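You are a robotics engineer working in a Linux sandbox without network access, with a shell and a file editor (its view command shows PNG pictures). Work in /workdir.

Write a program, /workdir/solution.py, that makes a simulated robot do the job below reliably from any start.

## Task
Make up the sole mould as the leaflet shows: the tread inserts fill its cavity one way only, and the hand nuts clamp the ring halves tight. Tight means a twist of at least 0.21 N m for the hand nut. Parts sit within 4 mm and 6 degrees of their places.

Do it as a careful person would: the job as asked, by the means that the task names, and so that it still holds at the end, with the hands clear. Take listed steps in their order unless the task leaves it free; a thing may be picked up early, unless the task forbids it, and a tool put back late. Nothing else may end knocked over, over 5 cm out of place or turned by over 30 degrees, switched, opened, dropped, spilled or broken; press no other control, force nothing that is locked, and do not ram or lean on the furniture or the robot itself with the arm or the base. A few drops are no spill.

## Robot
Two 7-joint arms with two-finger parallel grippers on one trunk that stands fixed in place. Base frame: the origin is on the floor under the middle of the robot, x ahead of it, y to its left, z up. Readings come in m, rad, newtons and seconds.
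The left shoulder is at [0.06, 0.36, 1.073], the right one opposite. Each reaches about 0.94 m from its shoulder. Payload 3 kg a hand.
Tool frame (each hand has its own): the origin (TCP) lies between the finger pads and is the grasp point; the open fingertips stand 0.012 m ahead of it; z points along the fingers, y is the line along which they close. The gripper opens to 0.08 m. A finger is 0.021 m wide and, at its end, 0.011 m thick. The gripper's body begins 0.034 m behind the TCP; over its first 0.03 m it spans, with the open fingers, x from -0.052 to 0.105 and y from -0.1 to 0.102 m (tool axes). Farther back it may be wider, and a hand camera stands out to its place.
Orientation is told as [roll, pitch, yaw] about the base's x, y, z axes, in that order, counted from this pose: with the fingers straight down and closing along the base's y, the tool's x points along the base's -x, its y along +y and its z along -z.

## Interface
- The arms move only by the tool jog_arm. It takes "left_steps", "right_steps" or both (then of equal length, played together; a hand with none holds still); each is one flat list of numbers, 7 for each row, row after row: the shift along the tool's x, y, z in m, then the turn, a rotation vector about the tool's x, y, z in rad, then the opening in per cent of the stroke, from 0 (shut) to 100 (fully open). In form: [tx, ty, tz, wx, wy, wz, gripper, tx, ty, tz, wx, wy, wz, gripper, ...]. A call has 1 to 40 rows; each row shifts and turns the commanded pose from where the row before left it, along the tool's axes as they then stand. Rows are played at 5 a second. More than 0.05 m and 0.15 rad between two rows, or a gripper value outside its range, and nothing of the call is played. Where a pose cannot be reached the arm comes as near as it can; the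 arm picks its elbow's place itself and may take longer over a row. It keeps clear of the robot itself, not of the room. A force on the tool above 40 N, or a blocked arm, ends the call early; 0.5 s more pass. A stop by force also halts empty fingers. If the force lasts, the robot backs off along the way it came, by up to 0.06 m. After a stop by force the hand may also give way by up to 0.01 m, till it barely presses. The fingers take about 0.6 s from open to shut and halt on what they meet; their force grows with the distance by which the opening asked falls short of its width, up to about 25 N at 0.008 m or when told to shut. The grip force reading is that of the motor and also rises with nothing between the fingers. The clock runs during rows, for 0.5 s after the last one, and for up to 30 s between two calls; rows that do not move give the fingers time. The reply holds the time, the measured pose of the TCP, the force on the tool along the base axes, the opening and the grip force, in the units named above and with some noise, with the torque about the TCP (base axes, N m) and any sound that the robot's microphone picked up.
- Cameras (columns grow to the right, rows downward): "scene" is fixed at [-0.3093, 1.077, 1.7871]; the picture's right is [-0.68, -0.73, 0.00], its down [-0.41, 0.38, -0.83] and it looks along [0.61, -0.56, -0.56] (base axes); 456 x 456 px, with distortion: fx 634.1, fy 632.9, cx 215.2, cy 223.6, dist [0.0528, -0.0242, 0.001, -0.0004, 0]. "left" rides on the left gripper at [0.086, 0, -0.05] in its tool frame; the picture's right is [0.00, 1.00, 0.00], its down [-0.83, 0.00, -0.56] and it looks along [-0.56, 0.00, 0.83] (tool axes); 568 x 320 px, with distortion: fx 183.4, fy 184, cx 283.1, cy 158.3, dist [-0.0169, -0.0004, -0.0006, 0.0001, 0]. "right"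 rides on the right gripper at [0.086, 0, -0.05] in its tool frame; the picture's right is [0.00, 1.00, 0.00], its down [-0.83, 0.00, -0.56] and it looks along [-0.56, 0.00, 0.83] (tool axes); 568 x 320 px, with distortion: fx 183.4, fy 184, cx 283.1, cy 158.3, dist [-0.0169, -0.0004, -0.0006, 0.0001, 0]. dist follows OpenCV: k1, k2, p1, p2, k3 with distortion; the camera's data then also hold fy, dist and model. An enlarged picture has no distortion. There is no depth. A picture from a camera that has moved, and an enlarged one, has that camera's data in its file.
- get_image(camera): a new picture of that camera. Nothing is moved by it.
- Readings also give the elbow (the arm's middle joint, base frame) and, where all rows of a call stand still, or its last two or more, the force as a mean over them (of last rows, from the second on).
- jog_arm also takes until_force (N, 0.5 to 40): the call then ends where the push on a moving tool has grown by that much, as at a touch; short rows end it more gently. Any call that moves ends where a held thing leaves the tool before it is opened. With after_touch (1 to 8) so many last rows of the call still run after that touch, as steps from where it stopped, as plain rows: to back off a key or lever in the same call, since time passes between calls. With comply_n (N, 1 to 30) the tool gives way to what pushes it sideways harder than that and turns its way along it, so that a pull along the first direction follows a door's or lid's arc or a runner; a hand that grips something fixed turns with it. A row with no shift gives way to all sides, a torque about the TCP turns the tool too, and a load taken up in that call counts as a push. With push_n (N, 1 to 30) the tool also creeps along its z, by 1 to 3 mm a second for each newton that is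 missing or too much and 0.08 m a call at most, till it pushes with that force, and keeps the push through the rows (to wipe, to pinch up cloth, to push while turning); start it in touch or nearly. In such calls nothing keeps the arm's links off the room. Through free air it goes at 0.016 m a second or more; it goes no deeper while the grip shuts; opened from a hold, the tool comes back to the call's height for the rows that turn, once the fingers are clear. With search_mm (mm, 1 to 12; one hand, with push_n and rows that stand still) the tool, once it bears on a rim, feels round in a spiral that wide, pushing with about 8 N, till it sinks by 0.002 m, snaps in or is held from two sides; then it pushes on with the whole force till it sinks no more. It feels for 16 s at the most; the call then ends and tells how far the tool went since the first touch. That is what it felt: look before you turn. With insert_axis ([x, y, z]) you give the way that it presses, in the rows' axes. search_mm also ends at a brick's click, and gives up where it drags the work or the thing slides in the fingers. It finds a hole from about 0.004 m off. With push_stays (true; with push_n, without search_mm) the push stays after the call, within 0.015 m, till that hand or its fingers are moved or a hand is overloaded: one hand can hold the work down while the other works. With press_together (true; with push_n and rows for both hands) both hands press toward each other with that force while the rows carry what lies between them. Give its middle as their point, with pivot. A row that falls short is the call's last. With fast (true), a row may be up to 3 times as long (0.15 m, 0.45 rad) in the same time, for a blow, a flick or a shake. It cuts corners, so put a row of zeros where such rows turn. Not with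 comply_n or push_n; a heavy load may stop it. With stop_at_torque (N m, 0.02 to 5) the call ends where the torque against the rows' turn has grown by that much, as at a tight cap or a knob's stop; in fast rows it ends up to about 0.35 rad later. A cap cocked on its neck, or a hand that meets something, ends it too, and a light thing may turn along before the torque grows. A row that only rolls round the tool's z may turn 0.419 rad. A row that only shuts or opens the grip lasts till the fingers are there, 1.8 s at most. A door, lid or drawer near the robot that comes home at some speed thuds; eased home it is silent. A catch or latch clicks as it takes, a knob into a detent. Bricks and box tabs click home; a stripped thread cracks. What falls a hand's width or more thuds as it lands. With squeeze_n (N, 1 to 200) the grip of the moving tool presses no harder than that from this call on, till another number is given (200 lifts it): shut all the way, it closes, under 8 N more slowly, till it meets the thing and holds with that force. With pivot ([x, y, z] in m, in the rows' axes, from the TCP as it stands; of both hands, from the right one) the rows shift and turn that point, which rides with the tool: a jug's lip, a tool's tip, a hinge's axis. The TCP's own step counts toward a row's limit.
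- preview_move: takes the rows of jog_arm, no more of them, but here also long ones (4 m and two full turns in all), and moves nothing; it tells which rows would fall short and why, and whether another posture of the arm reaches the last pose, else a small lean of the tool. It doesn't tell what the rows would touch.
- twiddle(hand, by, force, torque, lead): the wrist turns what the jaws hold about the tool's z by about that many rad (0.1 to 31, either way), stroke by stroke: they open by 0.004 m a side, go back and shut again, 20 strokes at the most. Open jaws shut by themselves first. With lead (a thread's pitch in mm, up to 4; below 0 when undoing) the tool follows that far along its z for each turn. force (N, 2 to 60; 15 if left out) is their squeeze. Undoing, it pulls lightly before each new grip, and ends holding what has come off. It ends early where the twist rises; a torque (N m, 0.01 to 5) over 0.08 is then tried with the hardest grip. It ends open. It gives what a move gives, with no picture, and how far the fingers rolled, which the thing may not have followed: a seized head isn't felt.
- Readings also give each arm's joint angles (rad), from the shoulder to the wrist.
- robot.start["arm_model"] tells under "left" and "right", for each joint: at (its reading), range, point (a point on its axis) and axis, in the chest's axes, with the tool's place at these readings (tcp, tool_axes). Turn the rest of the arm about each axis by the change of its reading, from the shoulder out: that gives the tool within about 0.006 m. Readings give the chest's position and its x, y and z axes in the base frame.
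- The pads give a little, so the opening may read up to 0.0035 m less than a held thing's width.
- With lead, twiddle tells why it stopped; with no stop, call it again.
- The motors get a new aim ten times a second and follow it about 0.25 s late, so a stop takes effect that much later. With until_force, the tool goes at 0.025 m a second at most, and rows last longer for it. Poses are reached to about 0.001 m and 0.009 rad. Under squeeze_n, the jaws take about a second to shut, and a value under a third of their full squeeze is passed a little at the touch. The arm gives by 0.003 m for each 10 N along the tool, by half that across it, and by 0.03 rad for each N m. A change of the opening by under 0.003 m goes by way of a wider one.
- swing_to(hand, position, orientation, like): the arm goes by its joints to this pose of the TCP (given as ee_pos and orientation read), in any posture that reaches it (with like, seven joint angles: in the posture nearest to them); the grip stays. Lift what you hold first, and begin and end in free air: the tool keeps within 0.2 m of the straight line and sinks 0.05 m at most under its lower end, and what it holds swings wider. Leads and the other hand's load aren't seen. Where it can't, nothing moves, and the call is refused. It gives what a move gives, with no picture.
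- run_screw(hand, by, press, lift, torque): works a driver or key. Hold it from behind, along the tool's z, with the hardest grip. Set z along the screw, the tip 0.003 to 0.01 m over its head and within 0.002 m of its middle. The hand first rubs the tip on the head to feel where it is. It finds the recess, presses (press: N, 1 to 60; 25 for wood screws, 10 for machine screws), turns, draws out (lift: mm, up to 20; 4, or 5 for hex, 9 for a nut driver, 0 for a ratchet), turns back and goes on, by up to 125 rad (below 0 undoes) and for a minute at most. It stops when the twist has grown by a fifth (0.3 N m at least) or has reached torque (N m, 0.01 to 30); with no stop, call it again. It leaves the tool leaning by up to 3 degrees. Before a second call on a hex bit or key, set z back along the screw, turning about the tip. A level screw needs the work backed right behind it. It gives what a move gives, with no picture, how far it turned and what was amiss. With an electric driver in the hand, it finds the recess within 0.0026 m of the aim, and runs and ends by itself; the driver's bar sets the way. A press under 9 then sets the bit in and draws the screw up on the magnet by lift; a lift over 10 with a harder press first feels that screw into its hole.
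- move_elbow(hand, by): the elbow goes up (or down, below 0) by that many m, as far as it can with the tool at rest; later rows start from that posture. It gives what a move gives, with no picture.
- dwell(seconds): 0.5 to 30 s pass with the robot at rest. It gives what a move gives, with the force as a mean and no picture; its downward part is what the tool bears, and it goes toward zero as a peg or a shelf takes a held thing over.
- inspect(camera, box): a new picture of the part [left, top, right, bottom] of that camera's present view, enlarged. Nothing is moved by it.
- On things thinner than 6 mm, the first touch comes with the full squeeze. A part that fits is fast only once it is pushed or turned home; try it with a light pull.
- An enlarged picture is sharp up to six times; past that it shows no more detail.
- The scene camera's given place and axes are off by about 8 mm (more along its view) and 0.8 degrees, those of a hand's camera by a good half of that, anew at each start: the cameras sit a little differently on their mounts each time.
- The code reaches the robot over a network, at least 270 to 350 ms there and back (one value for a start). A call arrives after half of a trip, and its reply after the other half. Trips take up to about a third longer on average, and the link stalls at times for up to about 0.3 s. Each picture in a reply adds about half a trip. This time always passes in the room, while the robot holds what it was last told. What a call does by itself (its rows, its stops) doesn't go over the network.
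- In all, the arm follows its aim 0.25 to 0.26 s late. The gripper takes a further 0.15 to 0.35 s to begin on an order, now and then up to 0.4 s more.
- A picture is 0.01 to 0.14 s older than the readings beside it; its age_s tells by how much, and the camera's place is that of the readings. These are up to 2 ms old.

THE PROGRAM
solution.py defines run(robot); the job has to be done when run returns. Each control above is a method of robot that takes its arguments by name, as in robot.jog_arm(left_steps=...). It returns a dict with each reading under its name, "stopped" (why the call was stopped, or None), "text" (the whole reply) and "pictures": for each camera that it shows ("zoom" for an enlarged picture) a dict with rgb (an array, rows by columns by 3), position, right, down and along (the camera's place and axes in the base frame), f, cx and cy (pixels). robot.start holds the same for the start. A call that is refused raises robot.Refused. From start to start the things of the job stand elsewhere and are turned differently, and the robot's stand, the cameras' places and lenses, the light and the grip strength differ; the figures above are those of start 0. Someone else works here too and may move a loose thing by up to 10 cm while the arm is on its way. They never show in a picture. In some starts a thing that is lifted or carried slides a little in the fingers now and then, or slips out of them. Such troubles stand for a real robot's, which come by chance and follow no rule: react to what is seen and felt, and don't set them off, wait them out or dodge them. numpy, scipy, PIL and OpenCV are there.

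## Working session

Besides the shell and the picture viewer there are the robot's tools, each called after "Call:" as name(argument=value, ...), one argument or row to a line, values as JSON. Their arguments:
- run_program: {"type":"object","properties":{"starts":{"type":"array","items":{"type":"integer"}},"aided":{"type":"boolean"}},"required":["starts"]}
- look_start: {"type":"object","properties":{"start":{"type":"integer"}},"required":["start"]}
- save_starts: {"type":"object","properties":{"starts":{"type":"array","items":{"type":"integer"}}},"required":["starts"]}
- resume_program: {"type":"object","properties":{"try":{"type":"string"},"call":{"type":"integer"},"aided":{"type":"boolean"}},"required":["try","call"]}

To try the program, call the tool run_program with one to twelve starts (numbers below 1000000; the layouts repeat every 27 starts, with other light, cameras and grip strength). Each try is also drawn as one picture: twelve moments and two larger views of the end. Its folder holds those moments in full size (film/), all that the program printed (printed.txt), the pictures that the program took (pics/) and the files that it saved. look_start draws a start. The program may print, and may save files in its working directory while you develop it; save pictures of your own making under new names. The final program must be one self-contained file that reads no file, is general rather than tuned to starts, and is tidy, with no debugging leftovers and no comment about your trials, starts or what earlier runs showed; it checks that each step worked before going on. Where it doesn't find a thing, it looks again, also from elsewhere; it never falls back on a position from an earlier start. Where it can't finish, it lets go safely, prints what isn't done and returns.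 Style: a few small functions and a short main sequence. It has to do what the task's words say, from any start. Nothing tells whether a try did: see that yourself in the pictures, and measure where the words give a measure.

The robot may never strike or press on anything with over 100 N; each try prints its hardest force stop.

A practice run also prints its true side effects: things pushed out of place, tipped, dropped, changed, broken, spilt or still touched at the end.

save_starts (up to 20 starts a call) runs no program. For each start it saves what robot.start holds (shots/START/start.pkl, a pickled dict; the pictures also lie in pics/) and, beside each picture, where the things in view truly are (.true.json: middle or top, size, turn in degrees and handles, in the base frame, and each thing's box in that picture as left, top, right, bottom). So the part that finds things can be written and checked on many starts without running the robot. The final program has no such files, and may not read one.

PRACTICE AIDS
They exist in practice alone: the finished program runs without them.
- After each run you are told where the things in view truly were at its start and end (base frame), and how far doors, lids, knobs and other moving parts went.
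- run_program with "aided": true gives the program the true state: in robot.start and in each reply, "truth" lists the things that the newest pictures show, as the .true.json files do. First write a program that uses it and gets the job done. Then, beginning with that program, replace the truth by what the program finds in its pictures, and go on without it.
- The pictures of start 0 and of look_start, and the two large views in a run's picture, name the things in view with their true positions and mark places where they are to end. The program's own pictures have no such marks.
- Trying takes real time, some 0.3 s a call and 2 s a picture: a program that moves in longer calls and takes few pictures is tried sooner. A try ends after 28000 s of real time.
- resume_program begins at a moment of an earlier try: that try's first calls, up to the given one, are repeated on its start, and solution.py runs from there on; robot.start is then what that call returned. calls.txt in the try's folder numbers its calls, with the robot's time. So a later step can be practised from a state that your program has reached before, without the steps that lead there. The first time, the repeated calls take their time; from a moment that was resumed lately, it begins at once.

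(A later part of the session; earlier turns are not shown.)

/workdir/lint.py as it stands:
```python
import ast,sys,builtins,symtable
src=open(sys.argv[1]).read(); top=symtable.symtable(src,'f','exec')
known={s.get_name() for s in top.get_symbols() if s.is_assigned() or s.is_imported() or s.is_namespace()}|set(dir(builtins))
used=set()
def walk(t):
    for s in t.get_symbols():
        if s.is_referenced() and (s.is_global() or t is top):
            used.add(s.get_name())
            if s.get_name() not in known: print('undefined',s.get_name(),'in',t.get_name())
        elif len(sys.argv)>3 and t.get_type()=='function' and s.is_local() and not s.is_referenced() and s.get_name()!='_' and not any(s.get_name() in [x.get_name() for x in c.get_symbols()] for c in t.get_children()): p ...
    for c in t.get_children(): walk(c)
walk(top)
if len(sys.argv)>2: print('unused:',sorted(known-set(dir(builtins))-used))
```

View /workdir/pics/b.png

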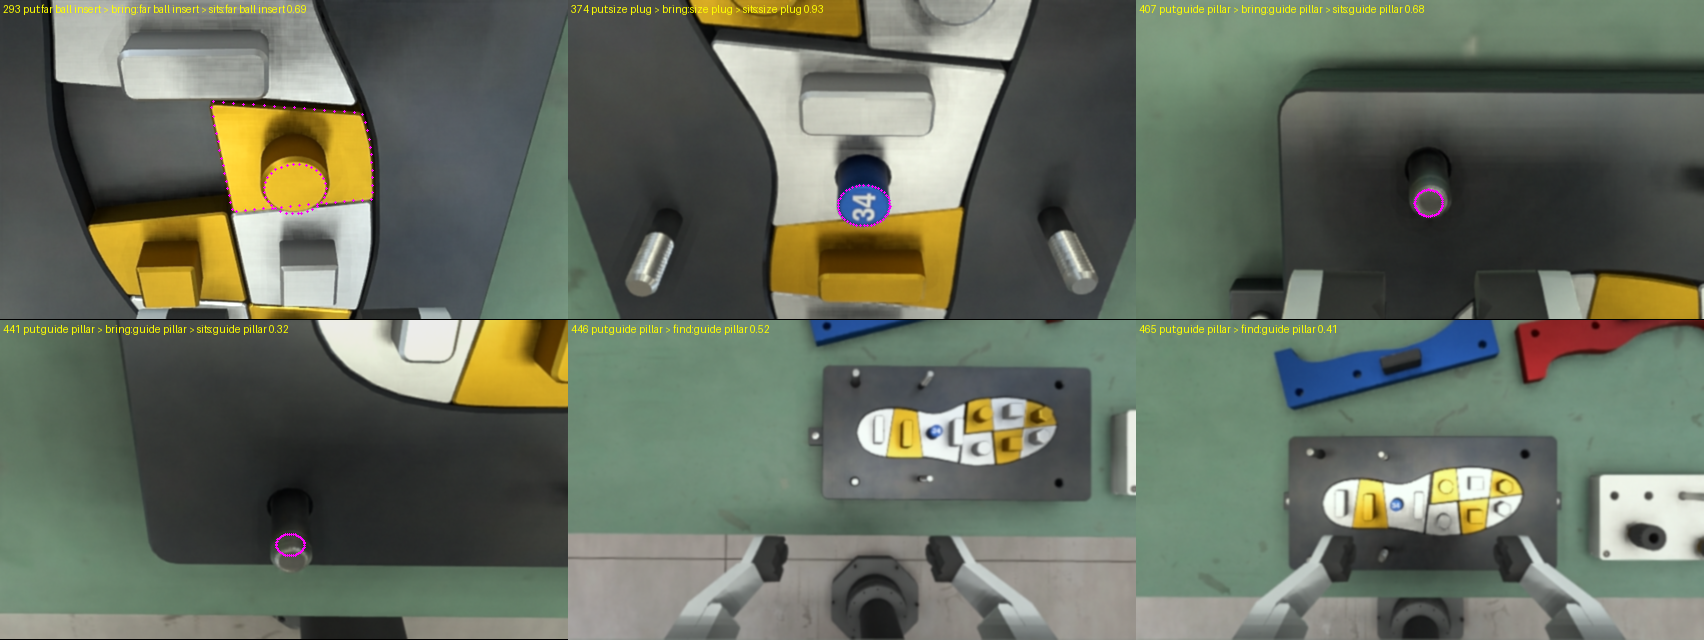

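```bash
cd /workdir; ls; ls runs | tail -20; cat build.sh; cat src/a_geometry.py src/b_parts.py
```

```text
base.py
build.sh
cal1.npy
dev.py
dv.py
final.py
geo.py
layout.pkl
lint.py
m1.py
m1b.py
m2.py
mg.npy
mont.py
old
p1.py
p2.py
p3.py
p4.py
p5.py
p6.py
pics
proto_base.py
runlog.txt
runs
shapes.pkl
shots
solution.py
src
start0
t1.py
t10.py
t11.py
t12.py
t13.py
t14.py
t15.py
t16.py
t2.py
t3.py
t4.py
t5.py
t6.py
t7.py
t8.py
t9.py
tail.py
truth.py
015_start1
016_start1
017_start0
017_start2
017_start3
017_start4
018_start0
018_start3
018_start4
018_start5
018_start6
019_start0
020_start0
020_start3
020_start4
020_start5
021_start1
022_start1
023_start1
023_start3
#!/bin/bash
cd /workdir; cat src/*.py > final.py; python3 lint.py final.py u; awk 'length>100{print "long line " FNR}' final.py
if [ "$1" = final ]; then cp final.py solution.py; else cat final.py tail.py $1 > solution.py; python3 lint.py solution.py; fi; wc -l final.py
"""Make up the sole mould in the leaflet's order: inserts, size plug, pillars, ring halves, nuts.

Lengths are in metres, except in the tables of the parts' drawings, which are in millimetres.
A pose is (x, y, z, roll, pitch, yaw) in the base frame.
"""
from collections import namedtuple

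import cv2
import numpy as np
from scipy.interpolate import CubicSpline
from scipy.optimize import least_squares
from scipy.spatial.transform import Rotation

PI = np.pi
MM = 1e-3
UP = np.array([0.0, 0.0, 1.0])


# ---------------------------------------------------------------- geometry

def wrap(angle):
    return (angle + PI) % (2 * PI) - PI


def unit(vectors):
    return vectors / np.linalg.norm(vectors, axis=-1, keepdims=True)


def turn(pose):
    return Rotation.from_euler('xyz', pose[..., 3:]).as_matrix()


def place(pose, points):
    """Points of a thing's own frame in the base frame, for one pose or for many."""
    moved = np.asarray(points) @ np.swapaxes(turn(pose), -1, -2)
    return moved + (pose[:3] if pose.ndim == 1 else pose[:, None, :3])


def upright(position, yaw=0.0):
    return np.array([*position, 0, 0, yaw], float)


def raised(pose, height):
    return pose + (0, 0, height, 0, 0, 0)


def compose(outer, inner):
    """A pose that is given in the frame of another, in the base frame."""
    angles = Rotation.from_matrix(turn(outer) @ turn(inner)).as_euler('xyz')
    return np.r_[place(outer, inner[:3]), angles]


def inverse(pose):
    back = turn(pose).T
    return np.r_[-back @ pose[:3], Rotation.from_matrix(back).as_euler('xyz')]


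def tilt(pose):
    return np.arccos(min(turn(pose)[2, 2], 1))


def apart(first, second):
    """The level distance between two points or poses."""
    return np.linalg.norm(np.subtract(first[:2], second[:2]))


def area(points):
    """The area of the convex hull of these points, seen from above."""
    return cv2.contourArea(cv2.convexHull(np.float32(points[:, :2])))


def box(length, width):
    return np.array([(1, 1), (-1, 1), (-1, -1), (1, -1)]) * (length / 2, width / 2)


def polygon(across, sides=24, centre=(0, 0)):
    angles = (np.arange(sides) + 0.5) * 2 * PI / sides
    return np.c_[np.cos(angles), np.sin(angles)] * across / 2 / np.cos(PI / sides) + centre


def hole(across, centre):
    return polygon(across, centre=centre)[::-1]


def cut(corners, degrees, offset):
    """What is left of a polygon behind the line with this normal and offset."""
    depth = offset - corners @ (np.cos(np.radians(degrees)), np.sin(np.radians(degrees)))
    kept = []
    for p, q, a, b in zip(corners, np.roll(corners, -1, 0), depth, np.roll(depth, -1)):
        kept += [p] * int(a >= 0) + ([p + (q - p) * a / (a - b)] if a * b < 0 else [])
    return np.array(kept)


def outline(corners, height, step):
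    """Rows of (point, outward normal), evenly spread along a polygon that runs anticlockwise."""
    sides = np.roll(corners, -1, 0) - corners
    lengths = np.linalg.norm(sides, axis=1)
    ends = np.cumsum(lengths)
    along = np.arange(step / 2, ends[-1], step)
    i = np.searchsorted(ends, along)
    x, y = unit(sides[i]).T
    points = corners[i] + np.c_[x, y] * (along - ends[i] + lengths[i])[:, None]
    return np.c_[np.c_[points, 0 * x + height] * MM, y, -x, 0 * x]


# ---------------------------------------------------------------- the parts' drawings
# The mould's frame: origin in the middle of its top, x from heel to toe, y away from the robot.

CAVITY = [(-123.2, -0.6), (-113.7, -20.9), (-89.9, -30.4), (-67.8, -31.6), (-33.2, -32.0),
          (-22.7, -33.4), (-10.3, -35.2), (22.6, -40.5), (39.6, -39.4), (58.8, -37.2),
          (75.5, -32.3), (119.2, -2.0), (123.2, 13.3), (116.6, 28.6), (74.7, 44.5), (60.3, 45.7),
          (39.3, 44.3), (18.1, 41.2), (2.8, 35.1), (-22.4, 25.1), (-51.9, 28.7), (-68.4, 31.0),
          (-91.1, 30.3), (-113.5, 21.1)]
CROSS_JOINTS = [(0, -200), (-7.84, -80.3), (8.08, -43.31), (-5.54, 8.22), (5.81, 44.17),
                (-6.53, 80.16), (0, 200)]           # normal and offset of the joints of the inserts
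LONG_JOINT = (96.36, -1.81)
PILLAR_HOLES = [(-125, 60, -16), (-125, -60, -16), (125, 60, -16), (125, -60, -16)]
STUDS = [(-45, 56, 20), (-45, -56, 20)]             # where a nut's foot meets the thread
PLUG_HOLE = (-25.6, -0.1, 0)                        # in the waist insert's frame
RACK = [(x, 28, -12) for x in (-66, -22, 22, 66)]   # the pillars' feet, in the tray's frame
MOULD_SIZE = (330, 163.5)
BENCH, TRAY_TOP, MOULD_TOP = 0.740, 0.756, 0.770    # heights over the floor, in metres

# A tone weighs red, green and blue so that a thing is brighter than what lies round it.
TONES = dict(silver=(2, -1, 0), yellow=(2, -1, 0), blue=(-1, 0, 1.5), red=(1.5, -1, 0),
             black=(0, -1, 0), grey=(1, -2, 1))
Shape = namedtuple('Shape', 'colour edge')

# A part's origin is on its underside, below where it is gripped. There it has this width and so
# many sides. The TCP holds it at a height, and at yaws that leave the fingers room at its seat,
# into which it sinks by its depth.
Part = namedtuple('Part', 'name colour edge width sides height yaws depth seat')
ALONG, ACROSS = (PI / 2, -PI / 2), (0,)


def sole(inset):
    """The cavity's outline, drawn in by inset."""
    rim = np.array(CAVITY + CAVITY[:1])
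    along = np.r_[0, np.cumsum(np.linalg.norm(np.diff(rim, axis=0), axis=1))]
    curve, steps = CubicSpline(along, rim, bc_type='periodic'), np.arange(0, along[-1], 2.0)
    return curve(steps) + inset * unit(curve(steps, 1))[:, ::-1] * (-1, 1)


def insert(name, colour, row, side, knob, width, sides, yaws):
    """An 8 mm plate with a knob on it."""
    (back, start), (front, end) = CROSS_JOINTS[row:row + 2]
    plate = cut(cut(sole(1.9), back + 180, -start - 0.55), front, end - 0.55)
    if side:
        plate = cut(plate, LONG_JOINT[0] + 90 * (1 + side), -side * LONG_JOINT[1] - 0.55)
    top = box(width - 1, 30) if sides == 2 else polygon(width - 1, sides)
    edge = np.r_[outline(plate - knob, 7.4, 2.5), outline(top, 20.6, 1.5)]
    return Part(name + ' insert', colour, edge, width * MM, sides, 0.0195, yaws, 0.01, (*knob, -10))


def ring_half(colour, side):
    """A 10 mm plate with a handle and three holes."""
    inner = sole(2.6)
    inner = np.roll(inner, -inner[:, 0].argmin(), 0)
    toe = inner[:, 0].argmax()
    ends = [(-145, 0), (-145, 75.3 * side), (145, 75.3 * side), (145, 11.7)]
    plate = np.r_[ends, inner[toe::-1]] if side < 0 else np.r_[ends[::-1], inner[:toe:-1]]
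    handle = (15, 61 * side)
    rims = [plate] + [hole(11.2, at[:2]) for at in PILLAR_HOLES + STUDS if at[1] * side > 0]
    edge = np.vstack([outline(rim - handle, 10, 5) for rim in rims])
    return Part(colour + ' ring half', colour, edge, 0.052, 2, 0.0215, ALONG[1:], 0.028,
                (*handle, 0))


def peg(name, colour, rims, length, width, height, yaw, depth):
    """A round part that stands upright; rims are the diameters of the circles on its top."""
    edge = np.vstack([outline(polygon(across), length, across / 14) for across in rims])
    return Part(name, colour, edge, width * MM, 24, height * MM, (yaw,), depth * MM, None)


MOULD = Shape('black', outline(box(*MOULD_SIZE), -2, 5))
TRAY = Shape('silver', outline(box(168.5, 109), 0, 4))
INSERTS = [insert('heel tip', 'silver', 0, 0, (-96.6, 1.35), 11, 2, ALONG),
           insert('heel', 'yellow', 1, 0, (-62.6, -2.75), 11, 2, ALONG),
           insert('waist', 'silver', 2, 0, (-2.6, -1.2), 11, 2, ALONG),
           insert('far toe', 'yellow', 5, 1, (97.4, 21.6), 15, 6, ALONG),
           insert('near toe', 'silver', 5, -1, (95.0, -5.2), 15, 6, ALONG),
           insert('far tread', 'silver', 4, 1, (62.3, 25.0), 15, 4, ACROSS),
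           insert('near tread', 'yellow', 4, -1, (62.5, -14.1), 15, 4, ACROSS),
           insert('far ball', 'yellow', 3, 1, (26.1, 20.3), 16, 24, ACROSS),
           insert('near ball', 'silver', 3, -1, (26.65, -19.2), 16, 24, ACROSS)]
WAIST = INSERTS[2]
BLUE_RING, RED_RING = ring_half('blue', -1), ring_half('red', 1)
PLUG = peg('size plug', 'blue', [13.4], 21.6, 13, 23, PI, 8)
PILLAR = peg('guide pillar', 'silver', [6.4], 38, 9, 34, -PI / 2, 16)
NUT = peg('hand nut', 'black', [29.4, 13], 20, 29, 21, PI, 8)
```

```bash
cd /workdir; cat src/c_vision.py src/d_arm.py
```

```text
# ---------------------------------------------------------------- seeing

MAT = np.array([110.0, 140.0, 118.0])               # the mat's colour in a balanced picture
FLAT = [0, 1, 5]                                    # the components of a pose that slide on a table
NEARBY = (0.005, 0.005, 0, 0, 0, 0.1)               # how far a pose may be off after a first look


def balance(rgb):
    """The gains that give the green mat its usual colour."""
    r, g, b = np.moveaxis(rgb.astype(float), 2, 0)
    mat = rgb[(g > 1.03 * r) & (g > 1.06 * b) & (b > 0.6 * g)]
    return MAT / np.median(mat, axis=0) if len(mat) > 1000 else np.ones(3)


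class View:
    """A picture, free of distortion, with the place and the axes of its camera."""

    def __init__(self, picture, mount, gain):
        self.lens = np.array([[picture['f'], 0, picture['cx'] - 0.5],
                              [0, picture.get('fy', picture['f']), picture['cy'] - 0.5], [0, 0, 1]])
        self.rgb = np.float32(np.minimum(picture['rgb'] * gain, 255 * np.min(gain)))
        if 'dist' in picture:
            self.rgb = cv2.undistort(self.rgb, self.lens, np.array(picture['dist']))
        self.rgb = cv2.GaussianBlur(self.rgb, (0, 0), 0.7)
        axes = np.column_stack([picture['right'], picture['down'], picture['along']])
        self.told = np.array(picture['position']), Rotation.from_matrix(axes).as_matrix()
        self.remount(mount)

    def remount(self, mount):
        """Allow for how the camera really sits on the hand."""
        position, axes = self.told
        self.position = position + axes @ mount[:3]
        self.axes = axes @ Rotation.from_rotvec(mount[3:]).as_matrix()

    def project(self, points):
        seen = (points - self.position) @ (self.axes @ self.lens.T)
        return seen[..., :2] / np.maximum(seen[..., 2:], 1e-3)

    def ground(self, pixels, height):
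        """The points at this height that the pixels show."""
        rays = np.c_[pixels, np.ones(len(pixels))] @ np.linalg.inv(self.axes @ self.lens.T)
        return self.position + rays * (height - self.position[2]) / np.minimum(rays[:, 2:], -1e-3)

    def tone(self, colour):
        return self.rgb @ np.float32(TONES[colour])

    def mask(self, colour):
        r, g, b = np.moveaxis(self.rgb, 2, 0) + 1
        return {'mat': lambda: (g > 1.1 * r) & (g > 1.05 * b) & (b > 0.6 * g),
                'yellow': lambda: (b < 0.7 * g) & (r > 0.95 * g) & (r < 1.8 * g) & (r > 60),
                'silver': lambda: (r > 0.92 * g) & (b > 0.8 * g) & (b < 1.25 * g) & (g > 110),
                'blue': lambda: (b > 1.8 * r) & (b > 1.25 * g) & (b > 50),
                'red': lambda: (r > 2.2 * g) & (r > 50),
                'black': lambda: (g < 105) & (g < 1.12 * r) & (b < 1.4 * g) & (r < 1.4 * g),
                }[colour]().astype(np.uint8)

    def patches(self, shape, height):
        """The outlines, at this height, of the patches with about a shape's colour and size."""
        mask = cv2.morphologyEx(self.mask(shape.colour), cv2.MORPH_OPEN, np.ones((2, 2)))
        contours, _ = cv2.findContours(mask, cv2.RETR_EXTERNAL, cv2.CHAIN_APPROX_NONE)
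        rims = [self.ground(contour[:, 0], height) for contour in contours]
        misfits = [abs(np.log(area(rim) / area(shape.edge) + 1e-6)) for rim in rims]
        return [rims[i] for i in np.argsort(misfits)
                if misfits[i] < 1 and 0.57 < rims[i][:, 0].mean() < 1.0]


def sample(image, pixels):
    """The image's values at pixels of any place; not a number outside it."""
    flat = np.float32(pixels).reshape(-1, pixels.shape[-2], 2)
    values = cv2.remap(image, flat, None, cv2.INTER_LINEAR, borderValue=np.nan)
    return values.reshape(pixels.shape[:-1])


def contrast(view, shape, poses, gap):
    """For each pose and outline point: how clearly (-1 to 1) the tone falls across the outline."""
    points, normals = shape.edge[:, :3], shape.edge[:, 3:]
    tone = view.tone(shape.colour)
    inside, outside = (sample(tone, view.project(place(poses, points + normals * side)))
                       for side in (-gap, gap))
    return np.nan_to_num(np.tanh((inside - outside) / 30))


def search(views, shape, pose, spread, count=2000, gap=0.003):
    """The pose, within spread of this one, in which the outline fits best: sift and narrow down."""
    random = np.random.default_rng(0)
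    spread = np.array(spread, float)
    middle = np.r_[shape.edge[:, :2].mean(0), 0]
    shape = Shape(shape.colour, shape.edge - np.r_[middle, 0, 0, 0])
    size = np.linalg.norm(shape.edge[:, :2], axis=1).mean()
    poses = compose(pose, upright(middle)) + random.uniform(-1, 1, (count, 6)) * spread
    for gap in np.geomspace(gap, 0.0008, 5):
        chunks = np.array_split(poses, len(poses) // 5000 + 1)
        scores = np.concatenate([sum(contrast(view, shape, chunk, gap).mean(1) for view in views)
                                 for chunk in chunks])
        best = poses[np.argsort(-scores)[:count // 40]]
        step = np.minimum(gap / 2 / np.array([1, 1, 1, size, size, size]), spread / 2)
        poses = np.r_[best, np.repeat(best, 20, 0) + random.normal(size=(20 * len(best), 6)) * step]
    return compose(best[0], upright(-middle))


def edges(view, shape, pose, reach, wanted=True):
    """The outline points that have an edge within reach, with that edge's pixel and normal."""
    points, normals = shape.edge[:, :3], shape.edge[:, 3:]
    pixels = view.project(place(pose, points))
    along = view.project(place(pose, points + np.cross(UP, normals) * MM)) - pixels
    across = unit(along + 1e-9)[:, ::-1] * (-1, 1)
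    span = max(2, round(np.median(np.linalg.norm(along, axis=1)) * reach / MM))
    steps, tone = np.arange(-span - 0.75, span + 1, 0.5), view.tone(shape.colour)
    profile = sample(tone, pixels[:, None] + across[:, None] * steps[:, None])
    fall = np.nan_to_num(profile[:, :-3] - profile[:, 3:])
    peak = fall.argmax(1).clip(1, fall.shape[1] - 2)
    a, b, c = (fall[np.arange(len(fall)), peak + k] for k in (-1, 0, 1))
    offset = steps[peak] + 0.75 + 0.25 * (a - c) / np.minimum(a - 2 * b + c, -1e-3)
    pixels = pixels + across * offset[:, None]
    slant = np.subtract(*sample(tone, pixels + 2 * unit(along + 1e-9) * [[[1]], [[-1]]]))
    good = wanted & (b > 6) & (b >= a) & (b >= c) & (abs(slant) < 0.7 * b)
    return points[good], pixels[good], across[good]


def misses(view, pose, found):
    """How far (mm) the outline points, in this pose, lie from the edges found for them."""
    points, pixels, across = found
    points = place(pose, points)
    scale = (points - view.position) @ view.axes[:, 2] / view.lens[0, 0] / MM
    return ((view.project(points) - pixels) * across).sum(1) * scale


def fit(views, shape, pose, free=FLAT, reaches=(0.002, 0.001)):
    """The pose refined in its free components, and the share of the outline that bears it out."""
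    pose, free = pose.copy(), list(free)
    bounds = (pose + np.outer((-1, 1), (0.02, 0.02, 0.02, 0.3, 0.3, 0.3)))[:, free]
    for reach in reaches:
        found = [edges(view, shape, pose, reach) for view in views]

        def residuals(values):
            pose[free] = values
            return np.concatenate([misses(view, pose, each) for view, each in zip(views, found)])
        if len(residuals(pose[free])) < 12:
            return pose, 0.0
        left = residuals(least_squares(residuals, pose[free], bounds=bounds, loss='cauchy',
                                       f_scale=0.3, x_scale='jac', max_nfev=20).x)
    return pose, (abs(left) < 0.7).sum() / len(shape.edge) / len(views)


def locate(views, shape, pose, spread=NEARBY, count=500, free=FLAT):
    """The shape's pose within spread of this one, and the share of its outline that is seen."""
    return fit(views, shape, search(views, shape, pose, spread, count), free)


def lay_over(shape, point, yaw):
    """The pose that puts the middle of a shape's outline over a point."""
    return compose(upright(point, yaw), upright([*-shape.edge[:, :2].mean(0), 0]))


def silhouette(view, mould, reach):
    """The edges of those sides of the mould that stand out against the mat."""
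    points, normals = place(mould, MOULD.edge[:, :3]), MOULD.edge[:, 3:] @ turn(mould).T
    beyond = view.project(points + normals * (reach + 0.002))
    on_mat = sample(np.float32(view.mask('mat')), beyond) > 0.5
    facing_away = ((points - view.position) * normals).sum(1) > 0
    return edges(view, MOULD, mould, reach, on_mat & facing_away)


def adjust(views, mould):
    """The mould's pose and the camera's mounting that explain these views, and the typical miss.

    Each view may shift a little, since the hand's position is read with noise.
    """
    def residuals(values):
        mould[FLAT], shifts = values[6:9], values[9:].reshape(-1, 3)
        for view, shift in zip(views, shifts):
            view.remount(values[:6])
            view.position = view.position + shift
        return np.concatenate([misses(view, mould, each) for view, each in zip(views, found)]
                              + [shifts.ravel() / MM / 2])

    mould, values = mould.copy(), np.r_[np.zeros(6), mould[FLAT], np.zeros(3 * len(views))]
    for reach in (0.012, 0.005, 0.002):
        found = [silhouette(view, mould, reach) for view in views]
        values = least_squares(residuals, values, loss='soft_l1', f_scale=reach / MM / 5,
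                               x_scale='jac', max_nfev=20).x
        miss = np.median(abs(residuals(values)))
    return mould, values[:6], miss


# ---------------------------------------------------------------- the arms

CAMERA = np.array([0.086, 0.0, -0.05])              # its place and its axes in the tool frame
CAMERA_AXES = np.array([[0, -0.827, -0.562], [1, 0, 0], [0, -0.562, 0.827]])
CLEAR = 0.845                                       # a hand this high passes over everything


class Trouble(Exception):
    """A step went wrong in a way that another try may mend."""


class Unfinished(Exception):
    """The job can't go on."""


def tool_axes(pose):
    return turn(pose) * (-1, 1, -1)


class Arm:
    """An arm with its gripper and camera. Pitch leans the hand so that its camera's side rises."""

    def __init__(self, robot, side):
        self.robot, self.side, self.sign = robot, side, 1 if side == 'left' else -1
        self.shoulder = np.array([0.06, 0.36 * self.sign, 1.073])
        self.opening, self.holding = 0.08, False
        self.mount, self.mould = np.zeros(6), None
        self.whole = robot.start['pictures'][side]
        self.read(robot.start)

    def read(self, reply):
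        self.pose = self.unwound(np.r_[reply[self.side + '_ee_pos'],
                                       reply[self.side + '_orientation']])
        self.width = reply[self.side + '_gripper_width']
        return reply.get('stopped') or ''

    def easy_yaw(self, pose):
        """The yaw that puts the wrist's roll in the middle of its range."""
        x, y = pose[:2] - self.shoulder[:2]
        return np.arctan2(y, x) - self.sign * PI / 4

    def unwound(self, pose):
        return np.r_[pose[:5], self.easy_yaw(pose) + wrap(pose[5] - self.easy_yaw(pose))]

    def overstretch(self, pose):
        """How much farther than the arm's length a pose needs the wrist to be."""
        fingers = tool_axes(pose)[:, 2]
        wrist = pose[:3] - 0.207 * fingers - self.shoulder
        stretch = np.hypot(wrist @ fingers, np.linalg.norm(np.cross(wrist, fingers)) - 0.088)
        return max(stretch - 0.712, 0)

    def shortfall(self, pose):
        """How far a pose lies beyond the arm's reach and the wrist's roll; zero within them."""
        return self.overstretch(pose) + max(abs(wrap(pose[5] - self.easy_yaw(pose))) - 2.76, 0)

    def jog(self, rows, **options):
        """Play rows of shifts and turns. Tell whether a stop that the options ask for came."""
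        rows = np.c_[rows, np.full(len(rows), self.opening / 0.0008)]
        for first in range(0, len(rows), 40):
            steps = {self.side + '_steps': rows[first:first + 40].ravel().tolist()}
            stop = self.read(self.robot.jog_arm(**steps, **options))
            if self.holding and (self.width < 0.005 or 'left the tool' in stop):
                self.holding = False
                raise Trouble('it slipped out of the fingers')
            if stop and not options:
                raise Trouble(stop)
            if stop:
                return True
        return False

    def line_to(self, goal, step):
        change = self.unwound(goal) - self.pose
        count = int(max(np.linalg.norm(change[:3]) / step, np.linalg.norm(change[3:]) / 0.13)) + 1
        return np.linspace(self.pose, self.pose + change, count + 1)

    def follow(self, path, **options):
        axes = tool_axes(path)
        back = np.swapaxes(axes[:-1], 1, 2)
        shifts = (back @ np.diff(path[:, :3], axis=0)[..., None])[..., 0]
        turns = Rotation.from_matrix(back @ axes[1:]).as_rotvec()
        return self.jog(np.c_[shifts, turns], **options)

    def go(self, goal, step=0.03, **options):
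        return self.follow(self.line_to(goal, step), **options)

    def travel(self, goal):
        """Up, across and down to a pose. The way across bends inward where the arm is too short."""
        if self.pose[2] < CLEAR - 0.005:
            self.go(raised(self.pose, CLEAR - self.pose[2]))
        path = self.line_to(raised(goal, max(CLEAR - goal[2], 0)), 0.025)
        for pose in path[1:-1]:
            pose[:2] += unit(self.shoulder[:2] - pose[:2]) * 1.3 * self.overstretch(pose)
        self.follow(path)
        self.go(goal)

    def feel(self, shift, force):
        """Creep along a shift. Tell whether something was met on the way."""
        return self.go(self.pose + np.r_[shift, 0, 0, 0], MM, until_force=force)

    def line_up(self, goal):
        """Come down to a pose from straight above, judging the line by several readings."""
        miss = goal[:2] - self.pose[:2]
        for _ in range(3):
            self.go(np.r_[self.pose[:2] + miss, raised(goal, 0.012)[2:]])
            line = []
            for height in (0.008, 0.004, 0):
                self.go(raised(self.pose, goal[2] + height - self.pose[2]), until_force=5)
                line.append(self.pose[:2])
            miss = goal[:2] - np.mean(line, axis=0)
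            if np.linalg.norm(miss) < 0.0007:
                break

    def press(self, force, **options):
        """Push straight down, giving way as the options say."""
        down = (tool_axes(self.pose).T @ -UP).tolist()
        self.jog(np.zeros((12, 6)), push_n=force, insert_axis=down, **options)

    def set_fingers(self, opening):
        self.opening, self.holding = min(opening, 0.08), False
        self.jog(np.zeros((1, 6)))

    def aim(self, point, distance, yaw=PI, lean=0.6):
        """Point the camera at a point from this far. At the usual lean it looks straight down."""
        pose = np.array([0, 0, 0, 0, lean, -self.sign * yaw], float)
        pose[:3] = point[:3] - tool_axes(pose) @ (CAMERA + CAMERA_AXES[:, 2] * distance)
        self.travel(pose)

    def look(self, point=None, radius=0.045):
        """A whole picture, or an enlarged one of what lies round a point."""
        if point is None:
            picture = self.whole = self.robot.get_image(camera=self.side)['pictures'][self.side]
        else:
            seen = (tool_axes(self.pose).T @ (point[:3] - self.pose[:3]) - CAMERA) @ CAMERA_AXES
            scale, size = self.whole['f'] / seen[2], np.array(self.whole['rgb'].shape[1::-1])
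            half = size * min(radius * scale / size[1], 0.5)
            middle = np.clip(size / 2 + seen[:2] * scale, half, size - half)
            window = np.r_[middle - half, middle + half].round().astype(int).tolist()
            picture = self.robot.inspect(camera=self.side, box=window)['pictures']['zoom']
        self.pose[:3] = picture['position'] - tool_axes(self.pose) @ CAMERA
        return View(picture, self.mount, balance(self.whole['rgb']))

    def park(self):
        self.opening = 0.08
        self.travel(upright([0.5, 0.45 * self.sign, 1.05], -self.sign * PI / 2))
```

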